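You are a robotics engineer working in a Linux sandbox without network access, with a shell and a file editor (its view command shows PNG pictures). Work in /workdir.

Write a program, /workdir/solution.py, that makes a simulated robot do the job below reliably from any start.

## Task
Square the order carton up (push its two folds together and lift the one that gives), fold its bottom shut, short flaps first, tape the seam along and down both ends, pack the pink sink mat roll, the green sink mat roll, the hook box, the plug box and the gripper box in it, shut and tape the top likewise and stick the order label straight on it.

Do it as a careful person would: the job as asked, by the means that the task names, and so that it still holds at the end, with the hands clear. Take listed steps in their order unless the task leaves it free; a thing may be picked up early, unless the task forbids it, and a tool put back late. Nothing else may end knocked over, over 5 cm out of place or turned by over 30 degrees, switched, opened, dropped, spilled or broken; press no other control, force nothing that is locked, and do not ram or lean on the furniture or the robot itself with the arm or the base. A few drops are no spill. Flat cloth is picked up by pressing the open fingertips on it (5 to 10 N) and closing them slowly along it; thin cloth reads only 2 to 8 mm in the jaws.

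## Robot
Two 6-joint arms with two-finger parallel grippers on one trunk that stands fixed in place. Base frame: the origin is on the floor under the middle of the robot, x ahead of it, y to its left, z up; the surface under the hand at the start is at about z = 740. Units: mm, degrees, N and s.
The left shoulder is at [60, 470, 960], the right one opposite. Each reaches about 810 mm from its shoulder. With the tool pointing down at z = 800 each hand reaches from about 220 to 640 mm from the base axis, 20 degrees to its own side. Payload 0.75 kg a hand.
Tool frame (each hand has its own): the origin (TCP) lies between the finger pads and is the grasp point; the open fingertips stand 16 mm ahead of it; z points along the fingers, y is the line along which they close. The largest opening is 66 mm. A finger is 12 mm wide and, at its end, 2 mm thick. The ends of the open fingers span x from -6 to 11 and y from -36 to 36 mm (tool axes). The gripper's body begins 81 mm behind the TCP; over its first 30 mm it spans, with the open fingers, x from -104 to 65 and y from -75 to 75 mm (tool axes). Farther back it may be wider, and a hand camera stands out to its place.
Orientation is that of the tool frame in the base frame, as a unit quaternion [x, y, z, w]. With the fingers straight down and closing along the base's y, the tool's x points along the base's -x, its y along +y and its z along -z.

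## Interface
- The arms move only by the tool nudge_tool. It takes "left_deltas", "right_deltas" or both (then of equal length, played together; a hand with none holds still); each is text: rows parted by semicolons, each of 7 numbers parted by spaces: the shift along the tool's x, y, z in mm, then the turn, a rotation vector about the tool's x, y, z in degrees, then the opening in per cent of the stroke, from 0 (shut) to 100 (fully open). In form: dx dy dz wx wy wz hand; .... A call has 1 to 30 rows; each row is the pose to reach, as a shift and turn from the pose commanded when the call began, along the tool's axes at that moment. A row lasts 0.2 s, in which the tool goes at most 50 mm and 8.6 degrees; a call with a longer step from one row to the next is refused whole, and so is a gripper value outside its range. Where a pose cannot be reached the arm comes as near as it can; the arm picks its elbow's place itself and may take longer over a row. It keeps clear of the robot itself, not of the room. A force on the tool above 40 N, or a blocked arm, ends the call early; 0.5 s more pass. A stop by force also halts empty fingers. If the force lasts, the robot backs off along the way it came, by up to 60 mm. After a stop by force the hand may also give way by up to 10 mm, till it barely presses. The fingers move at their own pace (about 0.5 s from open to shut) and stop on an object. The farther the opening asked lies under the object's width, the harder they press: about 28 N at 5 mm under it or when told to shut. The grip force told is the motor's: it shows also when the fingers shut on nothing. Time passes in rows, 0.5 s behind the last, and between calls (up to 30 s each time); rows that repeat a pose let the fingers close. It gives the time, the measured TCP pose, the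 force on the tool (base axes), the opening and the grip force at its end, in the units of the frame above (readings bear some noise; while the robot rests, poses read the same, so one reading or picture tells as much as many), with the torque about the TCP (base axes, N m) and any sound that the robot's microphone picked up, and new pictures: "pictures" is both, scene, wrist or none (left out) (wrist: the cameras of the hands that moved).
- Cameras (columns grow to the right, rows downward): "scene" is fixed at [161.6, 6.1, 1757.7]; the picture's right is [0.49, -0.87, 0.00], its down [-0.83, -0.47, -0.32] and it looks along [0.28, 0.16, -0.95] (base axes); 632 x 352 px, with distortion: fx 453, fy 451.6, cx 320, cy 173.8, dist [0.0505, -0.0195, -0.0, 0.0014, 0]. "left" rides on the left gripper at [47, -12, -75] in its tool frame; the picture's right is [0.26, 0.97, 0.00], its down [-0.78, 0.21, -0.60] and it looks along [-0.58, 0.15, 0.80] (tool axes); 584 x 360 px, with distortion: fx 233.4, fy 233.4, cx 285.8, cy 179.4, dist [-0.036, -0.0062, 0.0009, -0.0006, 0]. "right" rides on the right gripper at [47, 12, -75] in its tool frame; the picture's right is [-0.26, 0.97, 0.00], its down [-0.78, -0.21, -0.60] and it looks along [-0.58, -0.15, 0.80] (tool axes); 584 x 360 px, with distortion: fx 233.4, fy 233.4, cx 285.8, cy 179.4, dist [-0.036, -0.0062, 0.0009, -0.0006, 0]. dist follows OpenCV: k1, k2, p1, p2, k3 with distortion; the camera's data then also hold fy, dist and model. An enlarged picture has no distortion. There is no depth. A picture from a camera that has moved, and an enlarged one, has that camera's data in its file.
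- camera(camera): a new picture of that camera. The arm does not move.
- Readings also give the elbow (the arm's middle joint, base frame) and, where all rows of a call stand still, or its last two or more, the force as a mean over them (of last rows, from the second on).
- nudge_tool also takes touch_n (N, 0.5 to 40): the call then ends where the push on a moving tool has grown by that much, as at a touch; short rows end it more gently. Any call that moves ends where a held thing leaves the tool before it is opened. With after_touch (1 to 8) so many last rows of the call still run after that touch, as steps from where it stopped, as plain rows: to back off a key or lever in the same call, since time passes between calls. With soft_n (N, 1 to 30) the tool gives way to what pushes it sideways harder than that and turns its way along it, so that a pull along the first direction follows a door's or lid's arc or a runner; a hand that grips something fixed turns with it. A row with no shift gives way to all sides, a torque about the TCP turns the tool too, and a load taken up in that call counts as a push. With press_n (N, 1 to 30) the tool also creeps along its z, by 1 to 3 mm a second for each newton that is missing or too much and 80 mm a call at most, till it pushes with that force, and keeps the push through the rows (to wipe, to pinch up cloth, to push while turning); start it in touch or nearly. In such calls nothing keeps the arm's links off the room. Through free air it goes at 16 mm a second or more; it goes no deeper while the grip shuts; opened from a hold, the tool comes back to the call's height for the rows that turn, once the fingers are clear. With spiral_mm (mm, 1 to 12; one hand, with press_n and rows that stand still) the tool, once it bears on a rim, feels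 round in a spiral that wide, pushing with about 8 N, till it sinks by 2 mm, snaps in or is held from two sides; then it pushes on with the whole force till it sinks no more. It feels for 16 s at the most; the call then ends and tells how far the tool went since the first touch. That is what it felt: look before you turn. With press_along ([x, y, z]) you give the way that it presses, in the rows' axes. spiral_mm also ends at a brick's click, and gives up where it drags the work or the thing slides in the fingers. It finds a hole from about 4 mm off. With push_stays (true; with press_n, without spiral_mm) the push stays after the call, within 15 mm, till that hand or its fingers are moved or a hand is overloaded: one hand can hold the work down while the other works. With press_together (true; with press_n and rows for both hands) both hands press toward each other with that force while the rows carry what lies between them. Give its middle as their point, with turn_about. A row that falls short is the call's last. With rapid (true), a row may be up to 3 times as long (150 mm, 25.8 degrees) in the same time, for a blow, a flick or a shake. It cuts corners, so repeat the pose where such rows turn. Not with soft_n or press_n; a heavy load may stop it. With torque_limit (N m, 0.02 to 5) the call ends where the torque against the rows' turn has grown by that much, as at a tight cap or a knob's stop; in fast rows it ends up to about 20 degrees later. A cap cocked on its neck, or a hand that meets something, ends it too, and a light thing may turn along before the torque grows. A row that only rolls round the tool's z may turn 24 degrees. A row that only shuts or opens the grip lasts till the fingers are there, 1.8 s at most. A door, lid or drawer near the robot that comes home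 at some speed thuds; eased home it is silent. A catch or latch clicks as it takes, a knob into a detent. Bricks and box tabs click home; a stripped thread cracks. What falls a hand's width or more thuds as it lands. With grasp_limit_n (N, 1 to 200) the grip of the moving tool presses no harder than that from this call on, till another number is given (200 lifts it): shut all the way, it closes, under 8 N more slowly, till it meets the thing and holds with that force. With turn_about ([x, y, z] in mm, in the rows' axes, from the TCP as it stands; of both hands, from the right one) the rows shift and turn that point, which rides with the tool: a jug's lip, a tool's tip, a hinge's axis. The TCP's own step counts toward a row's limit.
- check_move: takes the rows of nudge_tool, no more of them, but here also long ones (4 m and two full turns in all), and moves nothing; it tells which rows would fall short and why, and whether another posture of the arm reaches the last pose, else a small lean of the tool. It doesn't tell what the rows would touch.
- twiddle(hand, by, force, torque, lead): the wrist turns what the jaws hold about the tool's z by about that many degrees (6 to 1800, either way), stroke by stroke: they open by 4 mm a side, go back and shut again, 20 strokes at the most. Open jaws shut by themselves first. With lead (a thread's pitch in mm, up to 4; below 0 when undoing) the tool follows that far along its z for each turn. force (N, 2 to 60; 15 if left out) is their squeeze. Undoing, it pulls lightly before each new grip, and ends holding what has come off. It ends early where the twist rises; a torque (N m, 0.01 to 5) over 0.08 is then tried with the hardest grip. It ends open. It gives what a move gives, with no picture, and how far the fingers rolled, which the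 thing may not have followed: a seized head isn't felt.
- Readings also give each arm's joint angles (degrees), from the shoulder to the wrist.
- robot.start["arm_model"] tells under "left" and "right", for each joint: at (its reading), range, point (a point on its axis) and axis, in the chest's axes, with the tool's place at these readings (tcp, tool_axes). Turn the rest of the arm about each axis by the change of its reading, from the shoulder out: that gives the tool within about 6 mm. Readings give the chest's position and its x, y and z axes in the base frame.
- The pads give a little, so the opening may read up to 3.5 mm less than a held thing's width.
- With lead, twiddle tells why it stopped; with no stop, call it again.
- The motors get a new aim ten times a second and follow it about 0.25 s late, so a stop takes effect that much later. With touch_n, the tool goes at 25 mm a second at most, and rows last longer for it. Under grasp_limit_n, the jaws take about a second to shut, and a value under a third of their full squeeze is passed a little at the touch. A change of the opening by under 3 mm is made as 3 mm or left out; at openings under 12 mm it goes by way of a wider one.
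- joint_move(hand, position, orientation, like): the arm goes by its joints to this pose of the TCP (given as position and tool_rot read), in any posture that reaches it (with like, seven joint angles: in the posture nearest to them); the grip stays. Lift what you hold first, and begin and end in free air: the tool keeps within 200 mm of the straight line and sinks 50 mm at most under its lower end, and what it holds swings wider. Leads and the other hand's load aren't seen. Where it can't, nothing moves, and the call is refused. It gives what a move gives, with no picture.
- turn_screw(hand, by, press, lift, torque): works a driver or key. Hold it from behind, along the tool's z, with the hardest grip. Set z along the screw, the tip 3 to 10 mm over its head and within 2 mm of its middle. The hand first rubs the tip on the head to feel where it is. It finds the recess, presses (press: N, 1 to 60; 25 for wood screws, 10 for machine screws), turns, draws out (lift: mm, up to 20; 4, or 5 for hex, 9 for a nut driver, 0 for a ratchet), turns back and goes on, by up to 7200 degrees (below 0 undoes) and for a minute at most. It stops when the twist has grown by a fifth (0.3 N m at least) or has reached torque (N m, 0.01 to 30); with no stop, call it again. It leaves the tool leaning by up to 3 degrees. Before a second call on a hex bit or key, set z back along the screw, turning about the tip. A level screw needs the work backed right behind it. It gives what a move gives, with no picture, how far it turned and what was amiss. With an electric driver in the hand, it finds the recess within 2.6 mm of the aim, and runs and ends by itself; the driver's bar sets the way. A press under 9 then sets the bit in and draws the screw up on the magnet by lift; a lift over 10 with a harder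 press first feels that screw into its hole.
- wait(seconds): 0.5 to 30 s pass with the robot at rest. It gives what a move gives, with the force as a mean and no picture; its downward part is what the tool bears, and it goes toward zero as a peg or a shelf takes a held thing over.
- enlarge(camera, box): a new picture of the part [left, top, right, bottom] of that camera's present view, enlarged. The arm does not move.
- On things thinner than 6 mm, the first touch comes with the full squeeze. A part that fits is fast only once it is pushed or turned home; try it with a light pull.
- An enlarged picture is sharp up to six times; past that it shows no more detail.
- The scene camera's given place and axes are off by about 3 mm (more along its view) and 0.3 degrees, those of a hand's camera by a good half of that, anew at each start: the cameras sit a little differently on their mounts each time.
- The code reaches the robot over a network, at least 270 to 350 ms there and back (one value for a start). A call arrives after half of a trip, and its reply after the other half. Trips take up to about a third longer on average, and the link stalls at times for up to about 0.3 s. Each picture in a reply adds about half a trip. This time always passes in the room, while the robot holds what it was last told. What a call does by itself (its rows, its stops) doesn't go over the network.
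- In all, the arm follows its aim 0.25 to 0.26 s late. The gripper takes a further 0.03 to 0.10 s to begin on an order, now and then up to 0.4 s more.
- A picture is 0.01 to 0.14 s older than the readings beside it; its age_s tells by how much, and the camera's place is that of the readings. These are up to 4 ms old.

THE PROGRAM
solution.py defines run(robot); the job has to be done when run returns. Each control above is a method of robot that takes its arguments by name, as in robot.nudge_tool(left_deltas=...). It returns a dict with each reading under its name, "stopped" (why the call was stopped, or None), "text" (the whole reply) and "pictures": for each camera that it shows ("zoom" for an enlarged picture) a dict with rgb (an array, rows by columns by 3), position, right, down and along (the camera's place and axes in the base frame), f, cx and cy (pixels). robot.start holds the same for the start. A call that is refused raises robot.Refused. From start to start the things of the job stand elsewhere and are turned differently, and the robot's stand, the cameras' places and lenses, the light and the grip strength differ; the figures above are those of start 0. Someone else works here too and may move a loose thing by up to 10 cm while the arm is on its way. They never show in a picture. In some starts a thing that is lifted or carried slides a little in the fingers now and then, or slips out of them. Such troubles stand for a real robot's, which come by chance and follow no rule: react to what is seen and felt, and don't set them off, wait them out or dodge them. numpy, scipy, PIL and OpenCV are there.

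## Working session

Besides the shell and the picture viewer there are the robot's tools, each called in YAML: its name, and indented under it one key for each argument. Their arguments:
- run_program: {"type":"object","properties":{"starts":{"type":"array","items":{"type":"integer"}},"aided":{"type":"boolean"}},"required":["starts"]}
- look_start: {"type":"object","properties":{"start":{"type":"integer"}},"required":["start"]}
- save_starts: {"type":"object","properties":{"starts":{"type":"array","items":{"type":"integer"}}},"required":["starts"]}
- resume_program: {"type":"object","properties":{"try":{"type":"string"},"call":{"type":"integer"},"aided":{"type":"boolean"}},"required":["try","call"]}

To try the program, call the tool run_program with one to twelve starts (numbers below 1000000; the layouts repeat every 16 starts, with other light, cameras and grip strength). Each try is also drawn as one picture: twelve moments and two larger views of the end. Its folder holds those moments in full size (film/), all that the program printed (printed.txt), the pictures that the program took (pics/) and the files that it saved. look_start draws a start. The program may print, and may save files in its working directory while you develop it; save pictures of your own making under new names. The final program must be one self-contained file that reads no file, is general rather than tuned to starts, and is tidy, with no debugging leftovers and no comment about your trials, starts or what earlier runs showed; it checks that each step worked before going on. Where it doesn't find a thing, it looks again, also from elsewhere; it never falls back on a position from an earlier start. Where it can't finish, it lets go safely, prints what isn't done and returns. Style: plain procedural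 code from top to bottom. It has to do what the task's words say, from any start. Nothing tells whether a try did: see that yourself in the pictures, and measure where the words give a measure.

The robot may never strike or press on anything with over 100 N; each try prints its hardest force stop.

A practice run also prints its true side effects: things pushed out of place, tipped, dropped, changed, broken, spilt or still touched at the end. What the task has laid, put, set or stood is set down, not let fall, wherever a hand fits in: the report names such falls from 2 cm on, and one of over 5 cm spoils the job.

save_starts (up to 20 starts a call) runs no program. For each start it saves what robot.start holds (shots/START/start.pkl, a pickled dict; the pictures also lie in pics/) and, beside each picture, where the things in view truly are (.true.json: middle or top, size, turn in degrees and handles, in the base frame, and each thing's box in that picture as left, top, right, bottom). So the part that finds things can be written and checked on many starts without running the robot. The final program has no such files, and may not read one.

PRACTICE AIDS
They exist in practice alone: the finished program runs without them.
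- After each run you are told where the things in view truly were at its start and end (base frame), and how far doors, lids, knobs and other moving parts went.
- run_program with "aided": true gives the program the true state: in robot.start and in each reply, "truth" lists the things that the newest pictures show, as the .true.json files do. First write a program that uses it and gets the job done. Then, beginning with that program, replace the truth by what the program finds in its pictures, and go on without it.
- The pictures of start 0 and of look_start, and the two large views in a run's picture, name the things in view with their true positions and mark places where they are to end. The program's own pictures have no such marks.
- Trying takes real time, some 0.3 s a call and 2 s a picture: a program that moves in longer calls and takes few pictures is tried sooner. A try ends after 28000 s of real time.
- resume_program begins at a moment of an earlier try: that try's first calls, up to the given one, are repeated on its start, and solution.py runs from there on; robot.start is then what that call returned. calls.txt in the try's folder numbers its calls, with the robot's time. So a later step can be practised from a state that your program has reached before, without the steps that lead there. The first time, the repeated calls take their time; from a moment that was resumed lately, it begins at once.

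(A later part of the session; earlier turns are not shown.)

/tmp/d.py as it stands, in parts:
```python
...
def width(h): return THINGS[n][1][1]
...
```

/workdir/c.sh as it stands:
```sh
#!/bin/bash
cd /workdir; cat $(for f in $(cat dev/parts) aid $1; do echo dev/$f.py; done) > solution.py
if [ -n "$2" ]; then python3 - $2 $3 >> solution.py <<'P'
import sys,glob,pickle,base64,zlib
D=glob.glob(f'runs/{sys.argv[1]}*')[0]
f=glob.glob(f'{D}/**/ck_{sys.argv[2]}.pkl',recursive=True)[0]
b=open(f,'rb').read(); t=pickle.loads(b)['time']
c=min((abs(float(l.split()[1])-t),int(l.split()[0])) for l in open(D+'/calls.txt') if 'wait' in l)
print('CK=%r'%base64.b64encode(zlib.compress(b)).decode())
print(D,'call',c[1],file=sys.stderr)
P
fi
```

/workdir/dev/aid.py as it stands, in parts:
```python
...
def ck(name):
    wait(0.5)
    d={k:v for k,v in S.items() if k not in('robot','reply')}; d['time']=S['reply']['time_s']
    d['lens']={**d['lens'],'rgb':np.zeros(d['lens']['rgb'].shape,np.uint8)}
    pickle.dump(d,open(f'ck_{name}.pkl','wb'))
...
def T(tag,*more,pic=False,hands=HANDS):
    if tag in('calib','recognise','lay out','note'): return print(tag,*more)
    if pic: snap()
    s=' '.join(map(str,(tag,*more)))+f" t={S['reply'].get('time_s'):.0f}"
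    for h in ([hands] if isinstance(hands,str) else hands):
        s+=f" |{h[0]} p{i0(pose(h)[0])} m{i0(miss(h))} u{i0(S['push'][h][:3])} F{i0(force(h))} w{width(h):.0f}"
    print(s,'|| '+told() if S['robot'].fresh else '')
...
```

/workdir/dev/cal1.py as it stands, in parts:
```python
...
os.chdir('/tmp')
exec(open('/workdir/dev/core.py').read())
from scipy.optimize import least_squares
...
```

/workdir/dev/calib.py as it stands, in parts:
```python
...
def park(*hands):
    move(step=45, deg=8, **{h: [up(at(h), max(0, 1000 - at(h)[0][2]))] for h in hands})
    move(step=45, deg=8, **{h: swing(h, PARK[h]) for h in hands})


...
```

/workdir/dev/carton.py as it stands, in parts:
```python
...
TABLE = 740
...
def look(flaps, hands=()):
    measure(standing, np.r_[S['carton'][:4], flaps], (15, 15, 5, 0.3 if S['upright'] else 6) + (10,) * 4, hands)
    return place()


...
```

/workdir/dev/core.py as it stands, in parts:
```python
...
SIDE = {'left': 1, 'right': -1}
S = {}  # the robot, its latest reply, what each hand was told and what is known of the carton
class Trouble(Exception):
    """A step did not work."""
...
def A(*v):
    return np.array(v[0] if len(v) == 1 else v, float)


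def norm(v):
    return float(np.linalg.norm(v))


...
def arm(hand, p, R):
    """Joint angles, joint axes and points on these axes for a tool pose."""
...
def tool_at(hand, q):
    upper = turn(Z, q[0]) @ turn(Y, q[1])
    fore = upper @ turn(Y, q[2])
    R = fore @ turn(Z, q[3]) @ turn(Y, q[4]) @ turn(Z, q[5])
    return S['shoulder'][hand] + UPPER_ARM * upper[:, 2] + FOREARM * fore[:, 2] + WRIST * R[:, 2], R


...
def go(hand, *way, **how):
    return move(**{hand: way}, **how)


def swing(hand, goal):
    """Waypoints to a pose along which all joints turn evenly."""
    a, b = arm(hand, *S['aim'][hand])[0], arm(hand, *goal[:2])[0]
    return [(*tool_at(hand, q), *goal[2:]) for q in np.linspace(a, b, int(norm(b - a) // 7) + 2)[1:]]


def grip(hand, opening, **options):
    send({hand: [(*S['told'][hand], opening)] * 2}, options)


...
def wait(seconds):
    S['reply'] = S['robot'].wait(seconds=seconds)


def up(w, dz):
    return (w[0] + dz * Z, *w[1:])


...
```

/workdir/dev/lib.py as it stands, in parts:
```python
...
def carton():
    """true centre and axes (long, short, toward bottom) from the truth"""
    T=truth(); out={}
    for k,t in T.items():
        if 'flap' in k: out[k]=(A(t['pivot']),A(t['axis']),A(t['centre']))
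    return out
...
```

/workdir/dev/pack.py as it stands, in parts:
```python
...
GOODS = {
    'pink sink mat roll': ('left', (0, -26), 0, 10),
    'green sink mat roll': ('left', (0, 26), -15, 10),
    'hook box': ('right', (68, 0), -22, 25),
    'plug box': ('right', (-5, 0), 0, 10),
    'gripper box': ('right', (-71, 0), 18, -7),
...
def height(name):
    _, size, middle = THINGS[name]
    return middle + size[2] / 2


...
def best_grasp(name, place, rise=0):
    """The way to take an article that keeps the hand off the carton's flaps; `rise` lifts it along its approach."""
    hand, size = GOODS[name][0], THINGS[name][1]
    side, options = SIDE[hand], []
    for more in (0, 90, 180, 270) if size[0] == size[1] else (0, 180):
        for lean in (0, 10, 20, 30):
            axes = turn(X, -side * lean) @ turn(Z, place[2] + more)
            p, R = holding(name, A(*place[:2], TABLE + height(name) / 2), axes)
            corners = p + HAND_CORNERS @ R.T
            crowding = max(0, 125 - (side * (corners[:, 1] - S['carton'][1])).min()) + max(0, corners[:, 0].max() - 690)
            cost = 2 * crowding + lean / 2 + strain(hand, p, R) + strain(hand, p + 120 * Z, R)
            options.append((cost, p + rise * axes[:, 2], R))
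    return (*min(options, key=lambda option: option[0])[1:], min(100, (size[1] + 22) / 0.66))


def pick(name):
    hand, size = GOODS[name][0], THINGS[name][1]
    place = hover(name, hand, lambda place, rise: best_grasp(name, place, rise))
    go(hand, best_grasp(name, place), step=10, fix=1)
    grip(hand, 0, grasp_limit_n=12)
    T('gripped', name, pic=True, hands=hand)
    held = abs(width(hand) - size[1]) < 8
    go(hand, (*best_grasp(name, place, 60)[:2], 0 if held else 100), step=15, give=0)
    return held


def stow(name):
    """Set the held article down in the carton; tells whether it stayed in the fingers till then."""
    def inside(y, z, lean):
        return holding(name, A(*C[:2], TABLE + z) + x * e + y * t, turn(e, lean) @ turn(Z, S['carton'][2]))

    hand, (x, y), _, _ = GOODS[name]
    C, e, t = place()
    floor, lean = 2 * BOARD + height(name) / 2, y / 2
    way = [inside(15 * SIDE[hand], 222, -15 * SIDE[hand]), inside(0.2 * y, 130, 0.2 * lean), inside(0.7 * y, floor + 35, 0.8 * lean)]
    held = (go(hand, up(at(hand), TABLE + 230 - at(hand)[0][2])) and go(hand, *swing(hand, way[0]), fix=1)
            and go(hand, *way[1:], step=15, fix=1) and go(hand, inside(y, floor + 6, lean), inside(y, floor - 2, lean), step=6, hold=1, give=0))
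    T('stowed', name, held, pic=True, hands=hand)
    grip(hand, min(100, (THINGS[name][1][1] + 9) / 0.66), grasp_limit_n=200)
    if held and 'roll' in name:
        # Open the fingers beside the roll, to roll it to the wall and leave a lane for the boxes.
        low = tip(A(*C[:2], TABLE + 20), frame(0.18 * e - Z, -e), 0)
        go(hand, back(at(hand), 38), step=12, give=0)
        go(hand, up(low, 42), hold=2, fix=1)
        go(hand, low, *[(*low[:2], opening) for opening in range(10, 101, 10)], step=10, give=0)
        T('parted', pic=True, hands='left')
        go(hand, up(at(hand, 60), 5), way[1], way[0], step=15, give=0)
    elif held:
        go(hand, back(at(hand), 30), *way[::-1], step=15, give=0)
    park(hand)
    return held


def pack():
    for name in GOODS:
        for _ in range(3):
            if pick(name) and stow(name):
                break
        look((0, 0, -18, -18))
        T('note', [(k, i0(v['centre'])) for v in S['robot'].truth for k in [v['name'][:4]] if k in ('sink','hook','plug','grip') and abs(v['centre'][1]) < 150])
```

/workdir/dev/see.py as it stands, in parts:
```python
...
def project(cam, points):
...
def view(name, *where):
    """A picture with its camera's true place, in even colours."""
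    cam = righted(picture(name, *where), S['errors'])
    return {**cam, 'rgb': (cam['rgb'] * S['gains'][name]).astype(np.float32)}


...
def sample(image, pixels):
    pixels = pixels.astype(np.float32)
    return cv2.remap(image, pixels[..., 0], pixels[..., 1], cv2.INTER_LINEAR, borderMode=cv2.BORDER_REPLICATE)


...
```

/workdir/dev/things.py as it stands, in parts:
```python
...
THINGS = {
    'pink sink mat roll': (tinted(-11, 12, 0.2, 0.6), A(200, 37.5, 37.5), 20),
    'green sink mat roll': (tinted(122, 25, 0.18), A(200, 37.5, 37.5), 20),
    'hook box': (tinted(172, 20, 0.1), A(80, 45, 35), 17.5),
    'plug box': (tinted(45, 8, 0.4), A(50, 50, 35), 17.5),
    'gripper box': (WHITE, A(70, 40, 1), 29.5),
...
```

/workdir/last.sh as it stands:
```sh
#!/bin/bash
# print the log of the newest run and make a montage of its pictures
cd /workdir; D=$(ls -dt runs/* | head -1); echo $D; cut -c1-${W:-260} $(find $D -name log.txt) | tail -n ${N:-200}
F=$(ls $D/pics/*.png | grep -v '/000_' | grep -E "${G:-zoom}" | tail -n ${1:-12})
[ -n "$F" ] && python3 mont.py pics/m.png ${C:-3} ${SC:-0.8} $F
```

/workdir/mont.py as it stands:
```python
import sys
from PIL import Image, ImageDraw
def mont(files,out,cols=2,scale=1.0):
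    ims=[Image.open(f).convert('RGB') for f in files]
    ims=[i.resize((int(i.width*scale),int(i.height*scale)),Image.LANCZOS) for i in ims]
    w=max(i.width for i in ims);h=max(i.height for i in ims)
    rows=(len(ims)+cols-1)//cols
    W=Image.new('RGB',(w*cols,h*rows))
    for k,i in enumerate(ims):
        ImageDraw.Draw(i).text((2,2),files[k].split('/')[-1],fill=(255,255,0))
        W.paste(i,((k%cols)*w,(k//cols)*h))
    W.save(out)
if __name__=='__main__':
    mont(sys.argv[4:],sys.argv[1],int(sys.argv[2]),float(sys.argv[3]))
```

```bash
cd /workdir && cat dev/close.py dev/dry.py dry.sh; cat /tmp/d.py; ls runs/070_start1/film; sed -n 380,430p runs/070_start1/calls.txt | cut -c1-140
```

```text
# ---------------------------------------------------------------- shutting an end

def together(flaps, way, **how):
    return move(**{h: way(f) for h, f in flaps.items()}, **how)


def fold(flaps, peak, rest):
    """Turn pinched flaps part of the way, push them on with one finger, and let them spring back."""
    def pushed(f, angle, off=2):
        return f.push(angle, np.interp(angle, (25, 60, 90), (25, 10, 0)), 100, 66, np.interp(angle, (25, 90), (1, 0.6)) * f.tilt, off)

    together(flaps, lambda f: [f.pinch(a) for a in (15, 25, 35, 45)], step=10, deg=5, give=0)
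    T('p45')
    together(flaps, lambda f: [f.pinch(45, 100)], hold=2, give=0)
    for angles in np.array_split(np.r_[25:peak:10, peak], 4):
        together(flaps, lambda f: [pushed(f, a) for a in angles], step=10, deg=5, give=15)
        T('fold', angles[-1], pic=angles[-1] == peak)
    together(flaps, lambda f: [*[pushed(f, a, 10) for a in range(peak - 20, rest - 11, -10)], up(pushed(f, rest - 10, 10), 30)], step=15)


def take_long_flaps(where):
    """Pinch both long flaps and set the carton square on a spot by them."""
    def long_flaps(C, e, t):
        return {h: Flap(C + SIDE[h] * (WIDTH + BOARD) / 2 * t + 4 * Z, SIDE[h] * np.cross(Z, e), -e, 0, 10) for h in HANDS}

    C, e, t = place()
    both, angle = long_flaps(C, e, t), -S['carton'][6:].mean()
    move(step=45, **{h: swing(h, up(f.pinch(angle, 100, lean=15), 110)) for h, f in both.items()})
    together(both, lambda f: [up(f.pinch(angle, 100, lean=15), 60)], fix=1)
    together(both, lambda f: [f.pinch(angle, 100, lean=15)], step=15)
    together(both, lambda f: [f.pinch(max(12, angle))], hold=3, give=0)
    T('pinch', pic=True)
    require(all(map(holds_board, HANDS)), 'the long flaps were missed')
    both = long_flaps(where + C[2] * Z, X, Y)
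    together(both, lambda f: [f.pinch(max(15, angle))], step=8, hold=1, give=6)
    T('square')
    S['carton'] = A(*where[:2], 0, 90)
    return both


def flare(where):
    """Bend the long flaps outwards a little, so that a hand fits between them."""
    both = take_long_flaps(where)
    together(both, lambda f: [f.pinch(a) for a in (25, 35, 46, 35, 20)], step=10, deg=5, give=0)
    together(both, lambda f: [f.pinch(20, 50)], hold=2, give=0)
    together(both, lambda f: [back(f.pinch(20, 50), 70)], step=15, give=0)
    park(*HANDS)
    look((0, 0, -18, -18))


def spread():
    """Bend the long flaps out of the short flaps' way."""
    fold(take_long_flaps(spot()), 105, 50)
    park(*HANDS)
    look((0, 0, -50, -50))


def shut_short():
    """Crease both short flaps inwards; the hand that is not folding steadies the carton."""
    C, e, t = place()
    n = np.cross(t, Z)
    near, far = Flap(C - 122 * e, n, t, 10, 22), Flap(C + 122 * e, -n, -t, 18, 38)
    start = {'left': near.pinch(0, 80), 'right': far.pinch(0, 80, lean=12)}
    flaps(0, 0, -50, -50)
    move(step=45, **{h: swing(h, up(back(start[h], 60), 40)) for h in HANDS})
    move(**{h: [back(start[h], 60)] for h in HANDS}, fix=1)
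    move(step=15, **{h: [start[h]] for h in HANDS})
    move(left=[at('left', 0)], right=[far.pinch(12)], hold=3, give=0)
    T('pinch', pic=True)
    require(all(map(holds_board, HANDS)), 'the short flaps were missed')
    flaps(None, 12, -50, -50)
    fold({'left': near}, 122, 70)
    flaps(70, None, -50, -50)
    R = frame(0.5 * n - 0.15 * t - 0.87 * Z, -n)
    go('left', tip(C - 160 * e + 70 * Z, R, 100), tip(C - 140 * e - 15 * Z, R, 100), step=20)
    go('left', tip(C - 124 * e - 15 * Z, R, 100), step=8, give=0)
    fold({'right': far}, 122, 70)
    flaps(66, 66, -50, -50)


def hold_short():
    """Hold both short flaps down with the left hand's open fingers between their edges."""
    def between_flaps(x, z):
        return tip(C + x * e + 57 * t + z * Z, turn(e, -5) @ frame(-Z, -t), 100)

    def aside(x, y, z, lean):
        return tip(C + x * e + y * t + z * Z, frame(sin(lean) * t - cos(lean) * Z, -t), 0)

    C, e, t = look((66, 66, -50, -50))
    far = Flap(C + 122 * e, -e, -t, 18, 27)
    go('right', far.push(60, 0, 0, 45, off=22))
    go('right', *[far.push(a, 0, 0, 45) for a in (65, 80, 95, 105)], step=10, give=8)
    T('hold')
    flaps(66, 105, -50, -50)
    go('left', up(back(at('left'), 30), 70), between_flaps(-60, 70), between_flaps(-24, 45))
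    go('left', between_flaps(-24, 10), between_flaps(-22, -18), step=10, give=5)
    T('near')
    go('left', between_flaps(0, -20), step=6, give=5)
    T('wedge', pic=True)
    flaps(105, 105, -50, -50)
    go('right', aside(85, -55, 20, 25), aside(75, -110, 85, 35), aside(45, -185, 85, 60), step=20)
    T('free')


def shut_long():
    """Fold the long flaps over the short ones, and leave the left hand pressing both down at the seam."""
    C, e, t = look((100, 100, -50, -50))
    right = Flap(C - (WIDTH + BOARD) / 2 * t + 4 * Z, t, -e, 102, 60, -1)
    first = right.pinch(-50, 100, 60, lean=-32)
    above = (first[0] + 60 * right.way(-45), *first[1:])
    go('right', up(above, 20), above)
    go('right', first, step=12)
    go('right', right.pinch(-42, 0, 60, lean=-32), right.pinch(-32, 0, 60), step=7, hold=2, give=0)
    T('pinch', pic=True)
    require(holds_board('right'), 'the right long flap was missed')
    flaps(105, 105, -50, None)
    for angles in ((-20, -10, 0), (12, 24, 36), (46, 55)):
        go('right', *[right.pinch(a, 0, 60) for a in angles], step=10, deg=5, give=10)
        T('right', angles[-1])
    flaps(90, 90, -50, 55)
    left = Flap(C + (WIDTH + BOARD) / 2 * t + 4 * Z, -t, -e, -20, 28)
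    first = left.pinch(-50, 100, 64, lean=-40)
    go('left', up(at('left'), 45), shifted(at('left'), A(0, 30, 90, 0, 0, 0)), step=15)
    go('left', (first[0] + 60 * left.way(-45), *first[1:]))
    go('left', first, step=12)
    T('left -50', pic=True)
    flaps(90, 90, None, 55)
    for angles in ((-50, -40, -30, -20), (-10, 0, 10), (22, 34, 45)):
        go('left', *[left.push(a, -30, 100, 62) for a in angles], step=10, deg=5, give=15)
        T('left', angles[-1])
    flaps(90, 90, 65, 65)
    move(left=[left.push(55, -18, 100, 60), left.push(65, 0, 100, 58)], right=[right.pinch(a, 0, 60) for a in (60, 66)],
         step=8, deg=5, give=20)
    T('65', pic=True)
    grip('right', 25)
    go('right', (at('right')[0] - 42 * e + 8 * Z, at('right')[1]), step=12, give=0)
    go('right', shifted(at('right'), A(0, -150, 60, 0, 0, 0)))
    flaps(90, 90, 90, 90)
    for _ in range(3):
        go('left', tip(C + 15 * e + 6 * Z, frame(sin(30) * e - cos(30) * Z, -e), 100), step=6, give=45)
        T('down')
    look([90] * 4)
"""dry run: exec this after core+aid+steps; fake robot that follows exactly and reports clearances"""
import itertools,sys,builtins
from scipy.spatial import cKDTree
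print=builtins.print
def boxpts(lo,hi,step=10):
    g=[np.linspace(l,h,max(2,int(np.ceil((h-l)/step))+1)) for l,h in zip(lo,hi)]
    P=np.array(list(itertools.product(*g))); on=((P==lo)|(P==hi)).any(1); return P[on]
_pc={}
def parts(h,g):
    if (h,g) in _pc: return _pc[h,g]
    s=SIDE[h]; w=33*g/100; out={}; F=[]
    for z in np.arange(16,-74,-6.):
        t=min(1,(16-z)/66); x0,x1=-6-24*t,11+19*t; th=2+30*t
        for x in np.linspace(x0,x1,5):
            for y in (0,th/2,th): F.append((x,w+y,z))
    F=np.array(F); out['f']=np.vstack([F,F*[1,-1,1]])
    out['rail']=boxpts((-25,-76,-105),(25,76,-73))
    out['d405']=np.vstack([boxpts((-104,-22,-140),(-60,22,-90)),boxpts((-60,-15,-135),(-25,15,-105))])
    out['cam']=boxpts((25,-12*s-12,-100),(68,-12*s+12,-72))
    out['body']=boxpts((-35,-35,-235),(35,35,-105),14)
    _pc[h,g]=out; return out
_fa=boxpts((-22,-25,-300),(22,25,0),16)
HELD={}
def cloud(h,p,R,g=0):
    out={k:v@R.T+p for k,v in {**parts(h,g),**HELD.get(h,{})}.items()}
    q,ax,pt=arm(h,p,R); out['arm']=_fa@frame(ax[3],Z+.01*X).T+pt[3]
    return out
def boxdist(P,c,M,half):
    d=np.abs((P-c)@M)-half; return (np.linalg.norm(np.maximum(d,0),axis=1)+np.minimum(d.max(1),0)).min()
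def panels(C,ang,M=np.eye(3)):
    out={}
    for k,n,dist,half,dz,a in (('near',X,122,81,0,ang[0]),('far',-X,122,81,0,ang[1]),('left',-Y,86.5,121,4,ang[2]),('right',Y,86.5,121,4,ang[3])):
        n=M@n; H=C-n*dist+dz*Z; t=np.cross(Z,n)
        if a is not None:
            d=sin(a)*n+cos(a)*Z
            out[k+'F']=(H+43*d,np.column_stack([d,t,np.cross(d,t)]),A(43,half,2))
        out[k+'W']=(H-50*Z,np.column_stack([Z,t,n]),A(50,half+4,2))
    return out
ROOM={'table':(A(600,0,690),np.eye(3),A(335,600,50)),'plat':(A(0,0,700),np.eye(3),A(185,600,133)),'leaf':(A(734,-20,872),turn(Y,36),A(3,210,165))}
DRY={'C':A(400,0,923),'ang':[0,0,-50,-50],'lim':12}
def gaps(poses,moved=HANDS,fingers=False):
    cl={h:cloud(h,*v) for h,v in poses.items()}; res={}
    B={**ROOM,**(panels(DRY['C'],DRY['ang']) if DRY['ang'] else {}),**DRY.get('more',{})}
    for h in moved:
        if h not in cl: continue
        for k,P in cl[h].items():
            for b,bx in B.items():
                if k=='f' and not fingers and b not in ROOM: continue
                res[f'{h[0]}.{k}-{b}']=boxdist(P,*bx)
    if len(cl)==2:
        for k,P in cl['left'].items():
            Tr=cKDTree(P)
            for j,Q in cl['right'].items(): res[f'l.{k}-r.{j}']=Tr.query(Q,distance_upper_bound=60)[0].min()-8
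    return res
def limits(h,p,R):
    q=arm(h,p,R)[0]; return f"{h[0]}:{reach(h,p,R):.0f}{np.round(q[3:]).astype(int).tolist()}".replace(' ','')
def check(tag,fingers=False,**poses):
    r=gaps(poses,fingers=fingers)
    print(tag,*[limits(h,*v[:2]) for h,v in poses.items()],*[f'{n}={d:.0f}' for n,d in sorted(r.items(),key=lambda x:x[1])[:5] if d<DRY['lim']+10])
def _reply():
    r={'stopped':None,'time_s':0,'text':''}
    for h in HANDS:
        p,R=S['told'][h]; r.update({h+'_position':p,h+'_tool_rot':Rotation.from_matrix(R).as_quat(),h+'_force':np.zeros(3),h+'_gripper_width':.66*S['opening'][h]})
    S['reply']=r
def lead(*a): return np.zeros(6)
def send(rows,options):
    sh={h:0 for h in rows}; worst={}; top={h:0 for h in rows}; qs={h:[] for h in rows}
    for k in range(len(next(iter(rows.values())))):
        for h in rows:
            S['told'][h],S['opening'][h]=rows[h][k][:2],rows[h][k][2]; top[h]=max(top[h],reach(h,*S['told'][h])); qs[h].append(arm(h,*S['told'][h])[0][3:]); sh[h]=max(sh[h],arm(h,*S['told'][h])[0][1])
        for n,d in gaps({h:(*S['told'][h],S['opening'][h]) for h in HANDS},rows).items(): worst[n]=min(worst.get(n,99),d)
    f=sys._getframe(1)
    while f.f_code.co_name in('move','go','grip'): f=f.f_back
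    print(f'{f.f_code.co_name}:{f.f_lineno}',*[f"{h[0]}:{top[h]:.0f}{np.round(np.abs(qs[h]).max(0)).astype(int).tolist()}".replace(' ','')+('!!' if top[h]>592 or np.abs(qs[h]).max()>165 else '')+(f' SH{sh[h]:.0f}' if sh[h]>64 else '') for h in rows],*[f'{n}={d:.0f}' for n,d in sorted(worst.items(),key=lambda x:x[1])[:4] if d<DRY['lim']])
    _reply()
def dry(left,right,**k):
    DRY.update(k); S['shoulder']={h:A(60,470*SIDE[h],960) for h in HANDS}
    S['aim']={'left':left[:2],'right':right[:2]}; S['told']=dict(S['aim']); S['opening']={'left':left[2],'right':right[2]}
    for key in ('heading','trim','push'): S[key]={h:np.zeros(6) for h in HANDS}
    S['loads']={h:{} for h in HANDS}; _reply()
def T(*a,**k): pass
def ck(*a): pass
def snap(*a,**k): pass
def wait(*a): pass
def hcam(*a): pass
def hzoom(*a): pass
def box(zh=None): return DRY['C'].copy(),X,Y
def flaps(*a): DRY['ang']=list(a)
S['shoulder']={h:A(60,470*SIDE[h],960) for h in HANDS}; S['errors']={'scene':np.zeros(6),'left':np.zeros(12),'right':np.zeros(12)}

def GL(*a,**k): pass
def gunparts():
    th=np.radians(np.arange(0,360,15)); P=[]
    for w in (-25,0,25):
        P+=[(-105+54*np.cos(a),60+54*np.sin(a),w) for a in th]
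    roll=A(P); handle=boxpts((-290,22,-20),(-170,44,20)); plate=A([(u,v,-29) for u in range(-180,0,10) for v in (np.interp(u,[-180,-60,0],[15,-3,-6]),np.interp(u,[-180,-105,-12,0],[45,70,24,5]))])
    f=lambda P:(P-A(-188,33,-4))*[-1,1,-1]
    return dict(roll=f(roll),handle=f(handle),plate=f(plate))
def measure(model,guess,*a,**k): S['carton']=A(guess); return A(guess)
def LOOK(*a): pass
STUFF={'rolls':(A(440,350,760),np.eye(3),A(120,65,20)),'boxes':(A(440,-235,757),np.eye(3),A(150,40,18)),'gun':(A(460,-380,770),np.eye(3),A(160,70,30)),'feeder':(A(640,330,777),np.eye(3),A(75,60,38))}
def hover(name,hand,over):
    p=DRY['things'][name]; go(hand,*swing(hand,over(p))); return p
DRY['things']={'tape gun':A(492,-345,0)}
def TWIST(): return ''
def hover(name,hand,over):
    p=DRY['things'][name]; go(hand,*swing(hand,over(p,120))); go(hand,*swing(hand,over(p,45))); return p
#!/bin/bash
# ./dry.sh files... <<< code
cd /tmp; python3 -c "
import sys
for f in open('/workdir/dev/parts').read().split()+['aid']+sys.argv[1:]+['dry']: exec(compile(open('/workdir/dev/'+f+'.py').read().replace(\"print('REACH'\",\"(0\"),f,'exec'))
exec(sys.stdin.read())" "$@"
S['upright']=True; S['carton']=A(378,5,0,90); C=place()[0]
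dry(PARK['left'],PARK['right'],ang=[0,0,-18,-18],C=C,more={k:STUFF[k] for k in ('gun','feeder')}); DRY['lim']=8
DRY['things'].update({'pink sink mat roll':A(464,300,11),'green sink mat roll':A(426,419,2),'hook box':A(353,-157,-18),'plug box':A(447,-239,0),'gripper box':A(560,-231,80)})
_g=gaps
def gaps(p,m): return {k:v for k,v in _g(p,m,True).items() if k[1:]!='.f-table'}
def width(h): return THINGS[n][1][1]
for n in GOODS: print(n); pick(n); stow(n)
00_609s.png
01_638s.png
02_638s.png
03_672s.png
04_688s.png
05_725s.png
06_725s.png
07_741s.png
08_760s.png
09_800s.png
10_800s.png
11_816s.png
380 735.4 s nudge_tool
381 739.5 s nudge_tool
382 739.9 s enlarge
383 740.5 s camera
384 741.1 s enlarge
385 746.5 s nudge_tool
386 747.6 s nudge_tool
387 748.0 s camera
388 750.0 s nudge_tool
389 751.1 s nudge_tool
390 751.4 s camera
391 753.1 s nudge_tool
392 753.5 s camera
393 755.3 s nudge_tool
394 759.9 s nudge_tool
395 760.2 s camera
396 760.8 s enlarge
397 768.0 s nudge_tool
398 769.9 s nudge_tool
399 771.0 s nudge_tool
400 771.3 s camera
401 773.0 s nudge_tool
402 774.1 s nudge_tool
403 774.5 s camera
404 776.5 s nudge_tool
405 777.6 s nudge_tool
406 779.8 s nudge_tool
407 780.2 s enlarge
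408 782.0 s nudge_tool
409 783.9 s nudge_tool
410 790.9 s nudge_tool
411 792.2 s nudge_tool
412 793.2 s nudge_tool
413 796.7 s nudge_tool
414 797.8 s nudge_tool
415 800.2 s nudge_tool
416 800.6 s enlarge
417 802.2 s nudge_tool
418 806.3 s nudge_tool
419 807.4 s nudge_tool
420 812.1 s nudge_tool
421 812.5 s enlarge
422 813.1 s enlarge
423 813.6 s camera
424 814.2 s camera
425 815.0 s enlarge
426 815.5 s camera
427 816.0 s camera
```

```bash
cd /workdir && ./dry.sh < /tmp/d.py | sed -n '/hook box/,$p'; grep -n -A12 'gripped hook' runs/070_start1/log.txt | cut -c1-250 | head -20
```

```text
hook box
hover:107 r:439[36,103,158]
hover:107 r:442[39,71,162]
pick:92 r:450[41,64,164]
pick:93 r:450[41,61,164]
pick:96 r:447[40,67,163]
stow:109 r:472[37,85,158]
stow:109 r:531[33,84,141] r.f-rightF=5
stow:110 r:561[25,67,71]
stow:110 r:552[26,58,73] SH66
stow:112 r:551[26,55,73] SH66
stow:122 r:561[26,67,73]
park:15 r:540[14,61,63]
park:16 r:535[14,104,59]
plug box
hover:107 r:441[7,100,37]
hover:107 r:435[8,51,39]
pick:92 r:424[9,42,40]
pick:93 r:421[9,37,40]
pick:96 r:427[9,45,40]
stow:109 r:469[7,68,38]
stow:109 r:533[5,68,57]
stow:110 r:564[9,76,63]
stow:110 r:552[10,65,64] SH64
stow:112 r:551[10,62,64] SH64
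stow:122 r:564[10,76,64]
park:15 r:543[0,70,57]
park:16 r:537[0,104,53]
gripper box
hover:107 r:545[6,102,120]
hover:107 r:542[7,71,120]
pick:92 r:532[7,62,119]
pick:93 r:531[7,58,118]
pick:96 r:535[7,65,119]
stow:109 r:570[6,88,122]
stow:109 r:569[15,87,119]
stow:110 r:569[13,86,58]
stow:110 r:558[6,75,57] SH66
stow:112 r:556[6,71,56] SH66
stow:122 r:569[15,86,58] SH65
park:15 r:549[15,82,52]
park:16 r:543[14,104,49]
34:gripped hook box t=780 |r p[377,-165,769] m[1,2,0] u[0,0,0] F[-4,-2,4] w50 || BB=90 BT=-17 FB=90 LB=90 RB=90 sh=90 in[378,-2,748],-1
35-stowed hook box True t=800 |r p[422,3,784] m[-3,6,7] u[0,0,0] F[-4,-9,12] w41 || BB=90 BT=-146 FB=90 LB=90 RB=90 sh=90 in[398,166,748],13
36-MISS right [13. -0.  8.  1. -1. -1.] [-1.  0. -4.] time_s: 807.4
37-left_position: [246.6,458.1,1110.9]
38-left_tool_rot: [-0.005,1.0,0.019,0.001]
39-left_force: [-0.4,-0.1,0.2]
40-left_wrist_torque: [-0.02,0.02,0.03]
41-left_gripper_width: 66.0
42-left_finger
43-MISS right [11.  0. 16.  0.  1.  0.] [ 2. -0.  3.] time_s: 812.1
44-left_position: [246.6,458.1,1110.9]
45-left_tool_rot: [-0.005,1.0,0.019,0.001]
46-left_force: [-0.2,0.1,-0.5]
```

```bash
cd /workdir && python3 - <<'E'
import re
s=open('dev/core.py').read()
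old=s[s.index('def swing('):s.index('def grip(')]
new='''def swing(hand, goal):
    """Waypoints to a pose along which all joints turn evenly, but the tool does not dip."""
    a, b = arm(hand, *S['aim'][hand])[0], arm(hand, *goal[:2])[0]
    count = int(norm(b - a) // 7) + 2
    way = [(*tool_at(hand, q), *goal[2:]) for q in np.linspace(a, b, count)]
    return [up(w, max(0, z - w[0][2])) for w, z in zip(way, np.linspace(way[0][0][2], way[-1][0][2], count))][1:]


'''
s=s.replace(old,new)
open('dev/core.py','w').write(s)
s=open('dev/pack.py').read()
s=s.replace("""    grip(hand, 0, grasp_limit_n=12)
    T('gripped', name, pic=True, hands=hand)
    held = abs(width(hand) - size[1]) < 8
    go(hand, (*best_grasp(name, place, 60)[:2], 0 if held else 100), step=15, give=0)
    return held
""","""    grip(hand, 0, grasp_limit_n=12)
    wait(1)
    T('gripped', name, pic=True, hands=hand)
    return go(hand, (*best_grasp(name, place, 60)[:2], 0), step=15, hold=1, give=0) and width(hand) > 20
""")
s=s.replace("    hand, size = GOODS[name][0], THINGS[name][1]\n    place = hover","    hand = GOODS[name][0]\n    place = hover")
s=s.replace("TABLE + 230 - at","TABLE + 255 - at").replace("inside(15 * SIDE[hand], 222,","inside(15 * SIDE[hand], 230,")
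s=s.replace("""    park(hand)
    return held


def pack():
    for name in GOODS:
        for _ in range(3):
            if pick(name) and stow(name):
                break
        look((0, 0, -18, -18))
""","""

def packed(name):
    \"\"\"Whether enough of the article's colour shows inside the carton.\"\"\"
    tint, size, _ = THINGS[name]
    C, e, t = look((0, 0, -18, -18))
    cam, step = view('scene', C, 200), 3
    x, y = np.meshgrid(np.arange(-115, 116, step), np.arange(-80, 81, step))
    level = A(*C[:2], TABLE + height(name)) + x[..., None] * e + y[..., None] * t
    share = sample(tint(cam['rgb']).astype(np.float32), project(cam, level)).sum() * step ** 2 / size[:2].prod()
    T('note', 'packed', name, round(share, 2))
    return share > 0.3


def pack():
    for name, (hand, *_) in GOODS.items():
        for _ in range(4):
            if pick(name):
                stow(name)
            grip(hand, max(S['opening'][hand], 50), grasp_limit_n=200)
            park(hand)
            if packed(name):
                break
        else:
            raise Trouble(f'the {name} could not be packed')
        ck(name[:4])
""")
s=s.replace('"""Set the held article down in the carton; tells whether it stayed in the fingers till then."""','"""Set the held article down in the carton."""')
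s=s.replace("(THINGS[name][1][1] + 9) / 0.66), grasp_limit_n=200)","(THINGS[name][1][1] + 9) / 0.66))")
open('dev/pack.py','w').write(s)
E
sed -n '/^def stow/,$p' dev/pack.py; ./dry.sh < /tmp/d.py | grep -E 'box|roll|=|!!'; ./c.sh e39 069 m
```

```text
def stow(name):
    """Set the held article down in the carton."""
    def inside(y, z, lean):
        return holding(name, A(*C[:2], TABLE + z) + x * e + y * t, turn(e, lean) @ turn(Z, S['carton'][2]))

    hand, (x, y), _, _ = GOODS[name]
    C, e, t = place()
    floor, lean = 2 * BOARD + height(name) / 2, y / 2
    way = [inside(15 * SIDE[hand], 230, -15 * SIDE[hand]), inside(0.2 * y, 130, 0.2 * lean), inside(0.7 * y, floor + 35, 0.8 * lean)]
    held = (go(hand, up(at(hand), TABLE + 255 - at(hand)[0][2])) and go(hand, *swing(hand, way[0]), fix=1)
            and go(hand, *way[1:], step=15, fix=1) and go(hand, inside(y, floor + 6, lean), inside(y, floor - 2, lean), step=6, hold=1, give=0))
    T('stowed', name, held, pic=True, hands=hand)
    grip(hand, min(100, (THINGS[name][1][1] + 9) / 0.66))
    if held and 'roll' in name:
        # Open the fingers beside the roll, to roll it to the wall and leave a lane for the boxes.
        low = tip(A(*C[:2], TABLE + 20), frame(0.18 * e - Z, -e), 0)
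        go(hand, back(at(hand), 38), step=12, give=0)
        go(hand, up(low, 42), hold=2, fix=1)
        go(hand, low, *[(*low[:2], opening) for opening in range(10, 101, 10)], step=10, give=0)
        T('parted', pic=True, hands='left')
        go(hand, up(at(hand, 60), 5), way[1], way[0], step=15, give=0)
    elif held:
        go(hand, back(at(hand), 30), *way[::-1], step=15, give=0)


def packed(name):
    """Whether enough of the article's colour shows inside the carton."""
    tint, size, _ = THINGS[name]
    C, e, t = look((0, 0, -18, -18))
    cam, step = view('scene', C, 200), 3
    x, y = np.meshgrid(np.arange(-115, 116, step), np.arange(-80, 81, step))
    level = A(*C[:2], TABLE + height(name)) + x[..., None] * e + y[..., None] * t
    share = sample(tint(cam['rgb']).astype(np.float32), project(cam, level)).sum() * step ** 2 / size[:2].prod()
    T('note', 'packed', name, round(share, 2))
    return share > 0.3


def pack():
    for name, (hand, *_) in GOODS.items():
        for _ in range(4):
            if pick(name):
                stow(name)
            grip(hand, max(S['opening'][hand], 50), grasp_limit_n=200)
            park(hand)
            if packed(name):
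                break
        else:
            raise Trouble(f'the {name} could not be packed')
        ck(name[:4])
        T('note', [(k, i0(v['centre'])) for v in S['robot'].truth for k in [v['name'][:4]] if k in ('sink','hook','plug','grip') and abs(v['centre'][1]) < 150])
pink sink mat roll
stow:109 l:530[4,50,60] l.rail-rightF=5
stow:111 l:528[2,44,60] l.rail-rightF=5
green sink mat roll
stow:109 l:554[16,75,65] SH66 l.rail-leftF=5
stow:111 l:554[16,73,65] SH66 l.rail-leftF=5
hook box
stow:108 r:534[33,88,138] l.f-r.rail=-7 l.f-r.f=-7 l.rail-r.rail=-7 l.d405-r.rail=-7
stow:109 r:561[25,67,71] l.f-r.rail=-8 l.rail-r.rail=-7 l.f-r.arm=-7 l.rail-r.body=-7
stow:109 r:552[26,58,73] SH66 l.f-r.body=-7 l.f-r.arm=-7 l.rail-r.body=3
stow:111 r:551[26,55,73] SH66 l.f-r.body=-7 l.f-r.arm=-6
stow:121 r:561[26,67,73] l.f-r.rail=-8 l.rail-r.rail=-7 l.f-r.arm=-7 l.rail-r.body=-7
plug box
hover:107 r:529[14,58,62] l.f-r.rail=-7 l.rail-r.rail=-6 l.rail-r.body=-6 l.d405-r.rail=-5
stow:108 r:536[5,72,57] l.rail-r.rail=-7 l.rail-r.cam=-7 l.f-r.f=-6 l.rail-r.body=-6
stow:109 r:564[9,76,63] l.f-r.rail=-8 l.rail-r.body=-8 l.f-r.f=-7 l.body-r.rail=-7
stow:109 r:552[10,65,64] SH64 l.f-r.body=-8 l.f-r.arm=-7 l.cam-r.body=-5 l.rail-r.body=-5
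stow:111 r:551[10,62,64] SH64 l.f-r.body=-7 l.f-r.arm=-7
stow:121 r:564[10,76,64] l.f-r.rail=-8 l.rail-r.body=-8 l.rail-r.rail=-7 l.body-r.rail=-7
gripper box
hover:107 r:545[6,74,120] l.f-r.f=-7 l.rail-r.cam=-7 l.rail-r.rail=-7 l.rail-r.body=-6
stow:108 r:578[15,92,119] l.rail-r.rail=-8 l.rail-r.f=-7 l.rail-r.body=-7 l.body-r.rail=-7
stow:109 r:569[13,86,58] l.rail-r.body=-7 l.body-r.body=-7 l.f-r.body=-7 l.rail-r.d405=-7
stow:109 r:558[6,75,57] SH66 l.f-r.body=-7 l.f-r.arm=-7 l.cam-r.body=-6 l.rail-r.body=-3
stow:111 r:556[6,71,56] SH66 l.f-r.body=-7 l.f-r.arm=-7
stow:121 r:569[15,86,58] SH65 l.f-r.f=-8 l.rail-r.rail=-8 l.cam-r.f=-7 l.rail-r.body=-7runs/069_start1 call 323
```

resume_program:
  try: "069_start1"
  call: 323
  aided: true

```text
start 1: the program ran to its end; ended at 971 s after 188 calls; force stops 0; side effects: none; picture: runs/071_start1/film.png
truly, at the start (base frame, mm): sink mat roll middle [464.0, 300.0, 760.0], turned -169.0 degrees; order carton inside top [351.0, 92.0, 828.0], turned -93.0 degrees; sink mat roll middle [426.0, 419.0, 760.0], turned 2.0 degrees; hook box middle [350.0, -241.0, 757.0], turned -23.0 degrees; plug box middle [447.0, -239.0, 757.0], turned -1.0 degrees; gripper box middle [533.0, -231.0, 755.0], turned 5.0 degrees; order label middle [645.0, 316.0, 815.0], turned -77.0 degrees; order carton back bottom flap middle [294.0, -75.0, 752.0], turned to 0.0 degrees (shut 90.0, open 0.0); order carton back wall middle [388.0, -80.0, 752.0], turned to 178.0 degrees (shut 90.0, open 0.0); order carton back top flap middle [482.0, -84.0, 752.0], turned to 0.0 degrees (shut 90.0, open 0.0); order carton left bottom flap middle [308.0, 129.0, 749.0], turned to 0.0 degrees (shut 90.0, open 0.0); order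 carton front bottom flap middle [302.0, 94.0, 742.0], turned to 0.0 degrees (shut 90.0, open 0.0); order carton left wall middle [397.0, 125.0, 749.0], turned to 2.0 degrees (shut 90.0, open 0.0); order carton front top flap middle [490.0, 86.0, 742.0], turned to 0.0 degrees (shut 90.0, open 0.0); order carton left top flap middle [487.0, 121.0, 749.0], turned to 0.0 degrees (shut 90.0, open 0.0); red tape gun middle [454.0, -369.0, 769.0], turned -5.0 degrees
truly, at the end (base frame, mm): order carton middle [417.0, 77.0, 792.0], turned 0.0 degrees; sink mat roll middle [413.0, -75.0, 767.0], turned 180.0 degrees; order carton inside top [416.0, -10.0, 748.0], turned 0.0 degrees; sink mat roll middle [418.0, 46.0, 767.0], turned -5.0 degrees; hook box middle [484.0, -10.0, 765.0], turned -176.0 degrees; plug box middle [411.0, -8.0, 761.0], turned 0.0 degrees; gripper box middle [347.0, -9.0, 762.0], turned 179.0 degrees; order label middle [645.0, 316.0, 815.0], turned -77.0 degrees; door lever middle [139.0, 672.0, 1021.0], turned to -0.0 degrees (shut 0.0, open 40.0); stock tape roll middle [430.0, 530.0, 764.0], turned -90.0 degrees; red tape gun middle [458.0, -366.0, 769.0], turned -7.0 degrees
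truly, parts that move: order carton back bottom flap turns from 90 (shut) to 0 (open) degrees: 0 at the start, 0 to 90.1 on the way, 90 at the end; order carton back wall turns from 90 (shut) to 0 (open) degrees: 178 at the start, 90 to 178 on the way, 90 at the end; order carton back top flap turns from 90 (shut) to 0 (open) degrees: 0 at the start, -106.4 to 0 on the way, -56.2 at the end; order carton left bottom flap turns from 90 (shut) to 0 (open) degrees: 0 at the start, 0 to 89.8 on the way, 89.8 at the end; order carton front bottom flap turns from 90 (shut) to 0 (open) degrees: 0 at the start, 0 to 90.1 on the way, 90 at the end; order carton left wall turns from 90 (shut) to 0 (open) degrees: 2 at the start, 2 to 90 on the way, 90 at the end; order carton front top flap turns from 90 (shut) to 0 (open) degrees: 0 at the start, -107.3 to 0 on the way, -56.6 at the end; order carton left top flap turns from 90 (shut) to 0 (open) degrees: 0 at the start, 0 to 0.1 on the way, 0.1 at the end
```

```bash
cd /workdir && W=200 ./last.sh 2>&1 | grep -v -E '^(left_|recog|note hover)' | tail -50
```

```text
runs/071_start1
  look standing [379,3,-1,90,0,0,-18,-18] -> [378.1,2.6,-0.6,89.9] [2,0,-17,-17] [[103,159]] || FT=-18 in[377,3,748],-1
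gripped pink sink mat roll t=654 |l p[467,300,765] m[1,0,-1] u[0,0,0] F[2,0,4] w39 || FB=90 FT=-18 RB=90 sh=90 in[377,3,748],-1
stowed pink sink mat roll True t=670 |l p[378,-24,778] m[0,-3,6] u[0,0,0] F[-3,4,6] w39 || BB=90 BT=-17 FB=90 LB=90 RB=90 sh=90 in[377,3,748],-1
parted t=681 |l p[380,6,773] m[5,3,-3] u[0,0,0] F[-2,3,3] w66 || BB=90 FB=90 FT=-18 LB=90 RB=90 sh=90 in[378,-3,748],0
  look standing [378,3,-1,90,0,0,-18,-18] -> [378.9,-2.7,-0.2,89.9] [1,0,-17,-17] [[107,156]] || FT=-18 in[378,-3,748],0
note packed pink sink mat roll 0.91
note [('sink',[374,-52,767])]
gripped green sink mat roll t=711 |l p[411,418,766] m[-1,0,-1] u[0,0,0] F[3,0,0] w39 || FB=90 FT=-18 LB=90 RB=90 sh=90 in[378,-3,748],0
stowed green sink mat roll True t=729 |l p[365,18,780] m[1,-4,9] u[0,0,0] F[-1,1,1] w39 || BB=90 FB=90 FT=-18 LB=90 RB=90 sh=90 in[378,-3,748],0
parted t=740 |l p[378,-4,782] m[2,-2,7] u[0,0,0] F[0,0,8] w65 || BB=90 BT=-17 FB=90 LB=90 RB=90 sh=90 in[378,4,748],0
  look standing [379,-3,0,90,0,0,-18,-18] -> [379.6,3.6,-0.1,89.9] [1,0,-17,-17] [[109,157]] || FT=-18 in[378,4,748],0
note packed green sink mat roll 0.9
note [('sink',[375,-61,767]),('sink',[380,53,767])]
gripped hook box t=794 |r p[377,-167,769] m[1,1,0] u[0,0,0] F[-2,-1,2] w49 || BB=90 BT=-17 FB=90 LB=90 RB=90 sh=90 in[378,4,748],0
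stowed hook box True t=815 |r p[426,3,782] m[0,-1,5] u[0,0,0] F[-1,-2,2] w45 || BB=90 BT=-17 FB=90 LB=90 RB=90 sh=90 in[378,4,748],0
  look standing [380,4,0,90,0,0,-18,-18] -> [379.8,3.7,-0.1,89.9] [1,0,-17,-17] [[107,157]] || FT=-18 in[379,4,748],0
note packed hook box 1.09
note [('sink',[375,-61,767]),('sink',[381,60,768]),('hook',[447,5,765])]
gripped plug box t=845 |r p[446,-254,770] m[0,1,-2] u[0,0,0] F[1,1,5] w49 || BB=90 BT=-17 RB=90 sh=90 in[379,4,748],0
stowed plug box True t=861 |r p[375,7,781] m[0,3,4] u[0,0,0] F[-1,-2,1] w49 || BB=90 FB=90 FT=-18 LB=90 RB=90 sh=90 in[379,4,748],0
  look standing [380,4,0,90,0,0,-18,-18] -> [379.9,3.8,-0.1,89.9] [1,0,-17,-17] [[110,157]] || FT=-18 in[379,4,748],0
note packed plug box 1.29
note [('sink',[375,-61,767]),('sink',[381,60,767]),('hook',[447,5,765]),('plug',[374,7,761])]
gripped gripper box t=902 |r p[521,-229,770] m[4,4,3] u[0,0,0] F[-1,0,2] w39 || BB=90 BT=-17 RB=90 sh=90 in[379,4,748],0
stowed gripper box True t=921 |r p[327,5,778] m[0,1,5] u[0,0,0] F[2,1,7] w39 || BB=90 FB=90 FT=-18 LB=90 RB=90 sh=90 in[379,4,748],0
  look standing [380,4,0,90,0,0,-18,-18] -> [379.8,3.8,-0.1,89.9] [1,0,-17,-17] [[110,157]] || FT=-18 in[379,4,748],0
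note packed gripper box 1.17
note [('sink',[375,-61,767]),('sink',[381,60,767]),('hook',[447,5,765]),('plug',[374,7,761]),('grip',[309,5,762])]
pinch t=947 |l p[378,107,899] m[-2,-2,-3] u[0,0,0] F[5,-6,0] w2 |r p[380,-101,899] m[0,0,-3] u[0,0,0] F[4,6,-1] w3 || BB=90 BT=-17 FB=90 FT=-16 sh=90 in[379,4,748],0
square t=950 |l p[417,92,899] m[-3,-2,-3] u[3,2,3] F[-6,4,1] w2 |r p[419,-114,900] m[-1,1,-2] u[1,-1,2] F[-5,-4,-2] w2 || BB=90 BT=-16 FB=90 FT=-16 sh=90 in[417,-10,748],0
p45 t=952 |l p[416,115,887] m[-4,-6,0] u[0,0,0] F[1,-6,-1] w3 |r p[417,-136,887] m[-3,4,0] u[0,0,0] F[0,4,1] w3 || BB=90 BT=-41 FB=90 FT=-41 sh=90 in[416,-10,748],0
fold 45 t=956 |l p[418,148,901] m[0,-10,5] u[0,10,-5] F[-3,-1,2] w66 |r p[416,-169,899] m[-1,10,2] u[1,-10,-2] F[-2,2,0] w66 || BB=90 BT=-36 FB=90 FT=-36 sh=90 in[416,-10,748],0
fold 65 t=958 |l p[417,167,887] m[0,-4,4] u[0,13,-8] F[-3,-2,3] w66 |r p[417,-186,885] m[-1,4,2] u[2,-14,-4] F[-4,0,3] w66 || BB=90 BT=-61 FB=90 FT=-62 sh=90 in[416,-10,748],0
fold 85 t=959 |l p[418,175,865] m[0,-1,-1] u[0,14,-6] F[-4,1,4] w66 |r p[419,-200,865] m[1,-4,-1] u[1,-10,-3] F[-4,-1,4] w66 || BB=90 BT=-86 FB=90 FT=-88 sh=90 in[416,-10,748],0
fold 105 t=961 |l p[420,178,842] m[2,4,-2] u[-2,9,-5] F[1,-1,6] w66 |r p[420,-198,842] m[2,-4,-1] u[0,-6,-2] F[-1,2,6] w66 || BB=90 BT=-106 FB=90 FT=-107 RB=90 sh=90 in[416,-10,748],0
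  look standing [420,-10,0,90,0,0,-50,-50] -> [417.9,-10.2,-0.3,90.0] [0,1,-54,-57] [[136,160]] ||  in[416,-10,748],0
```

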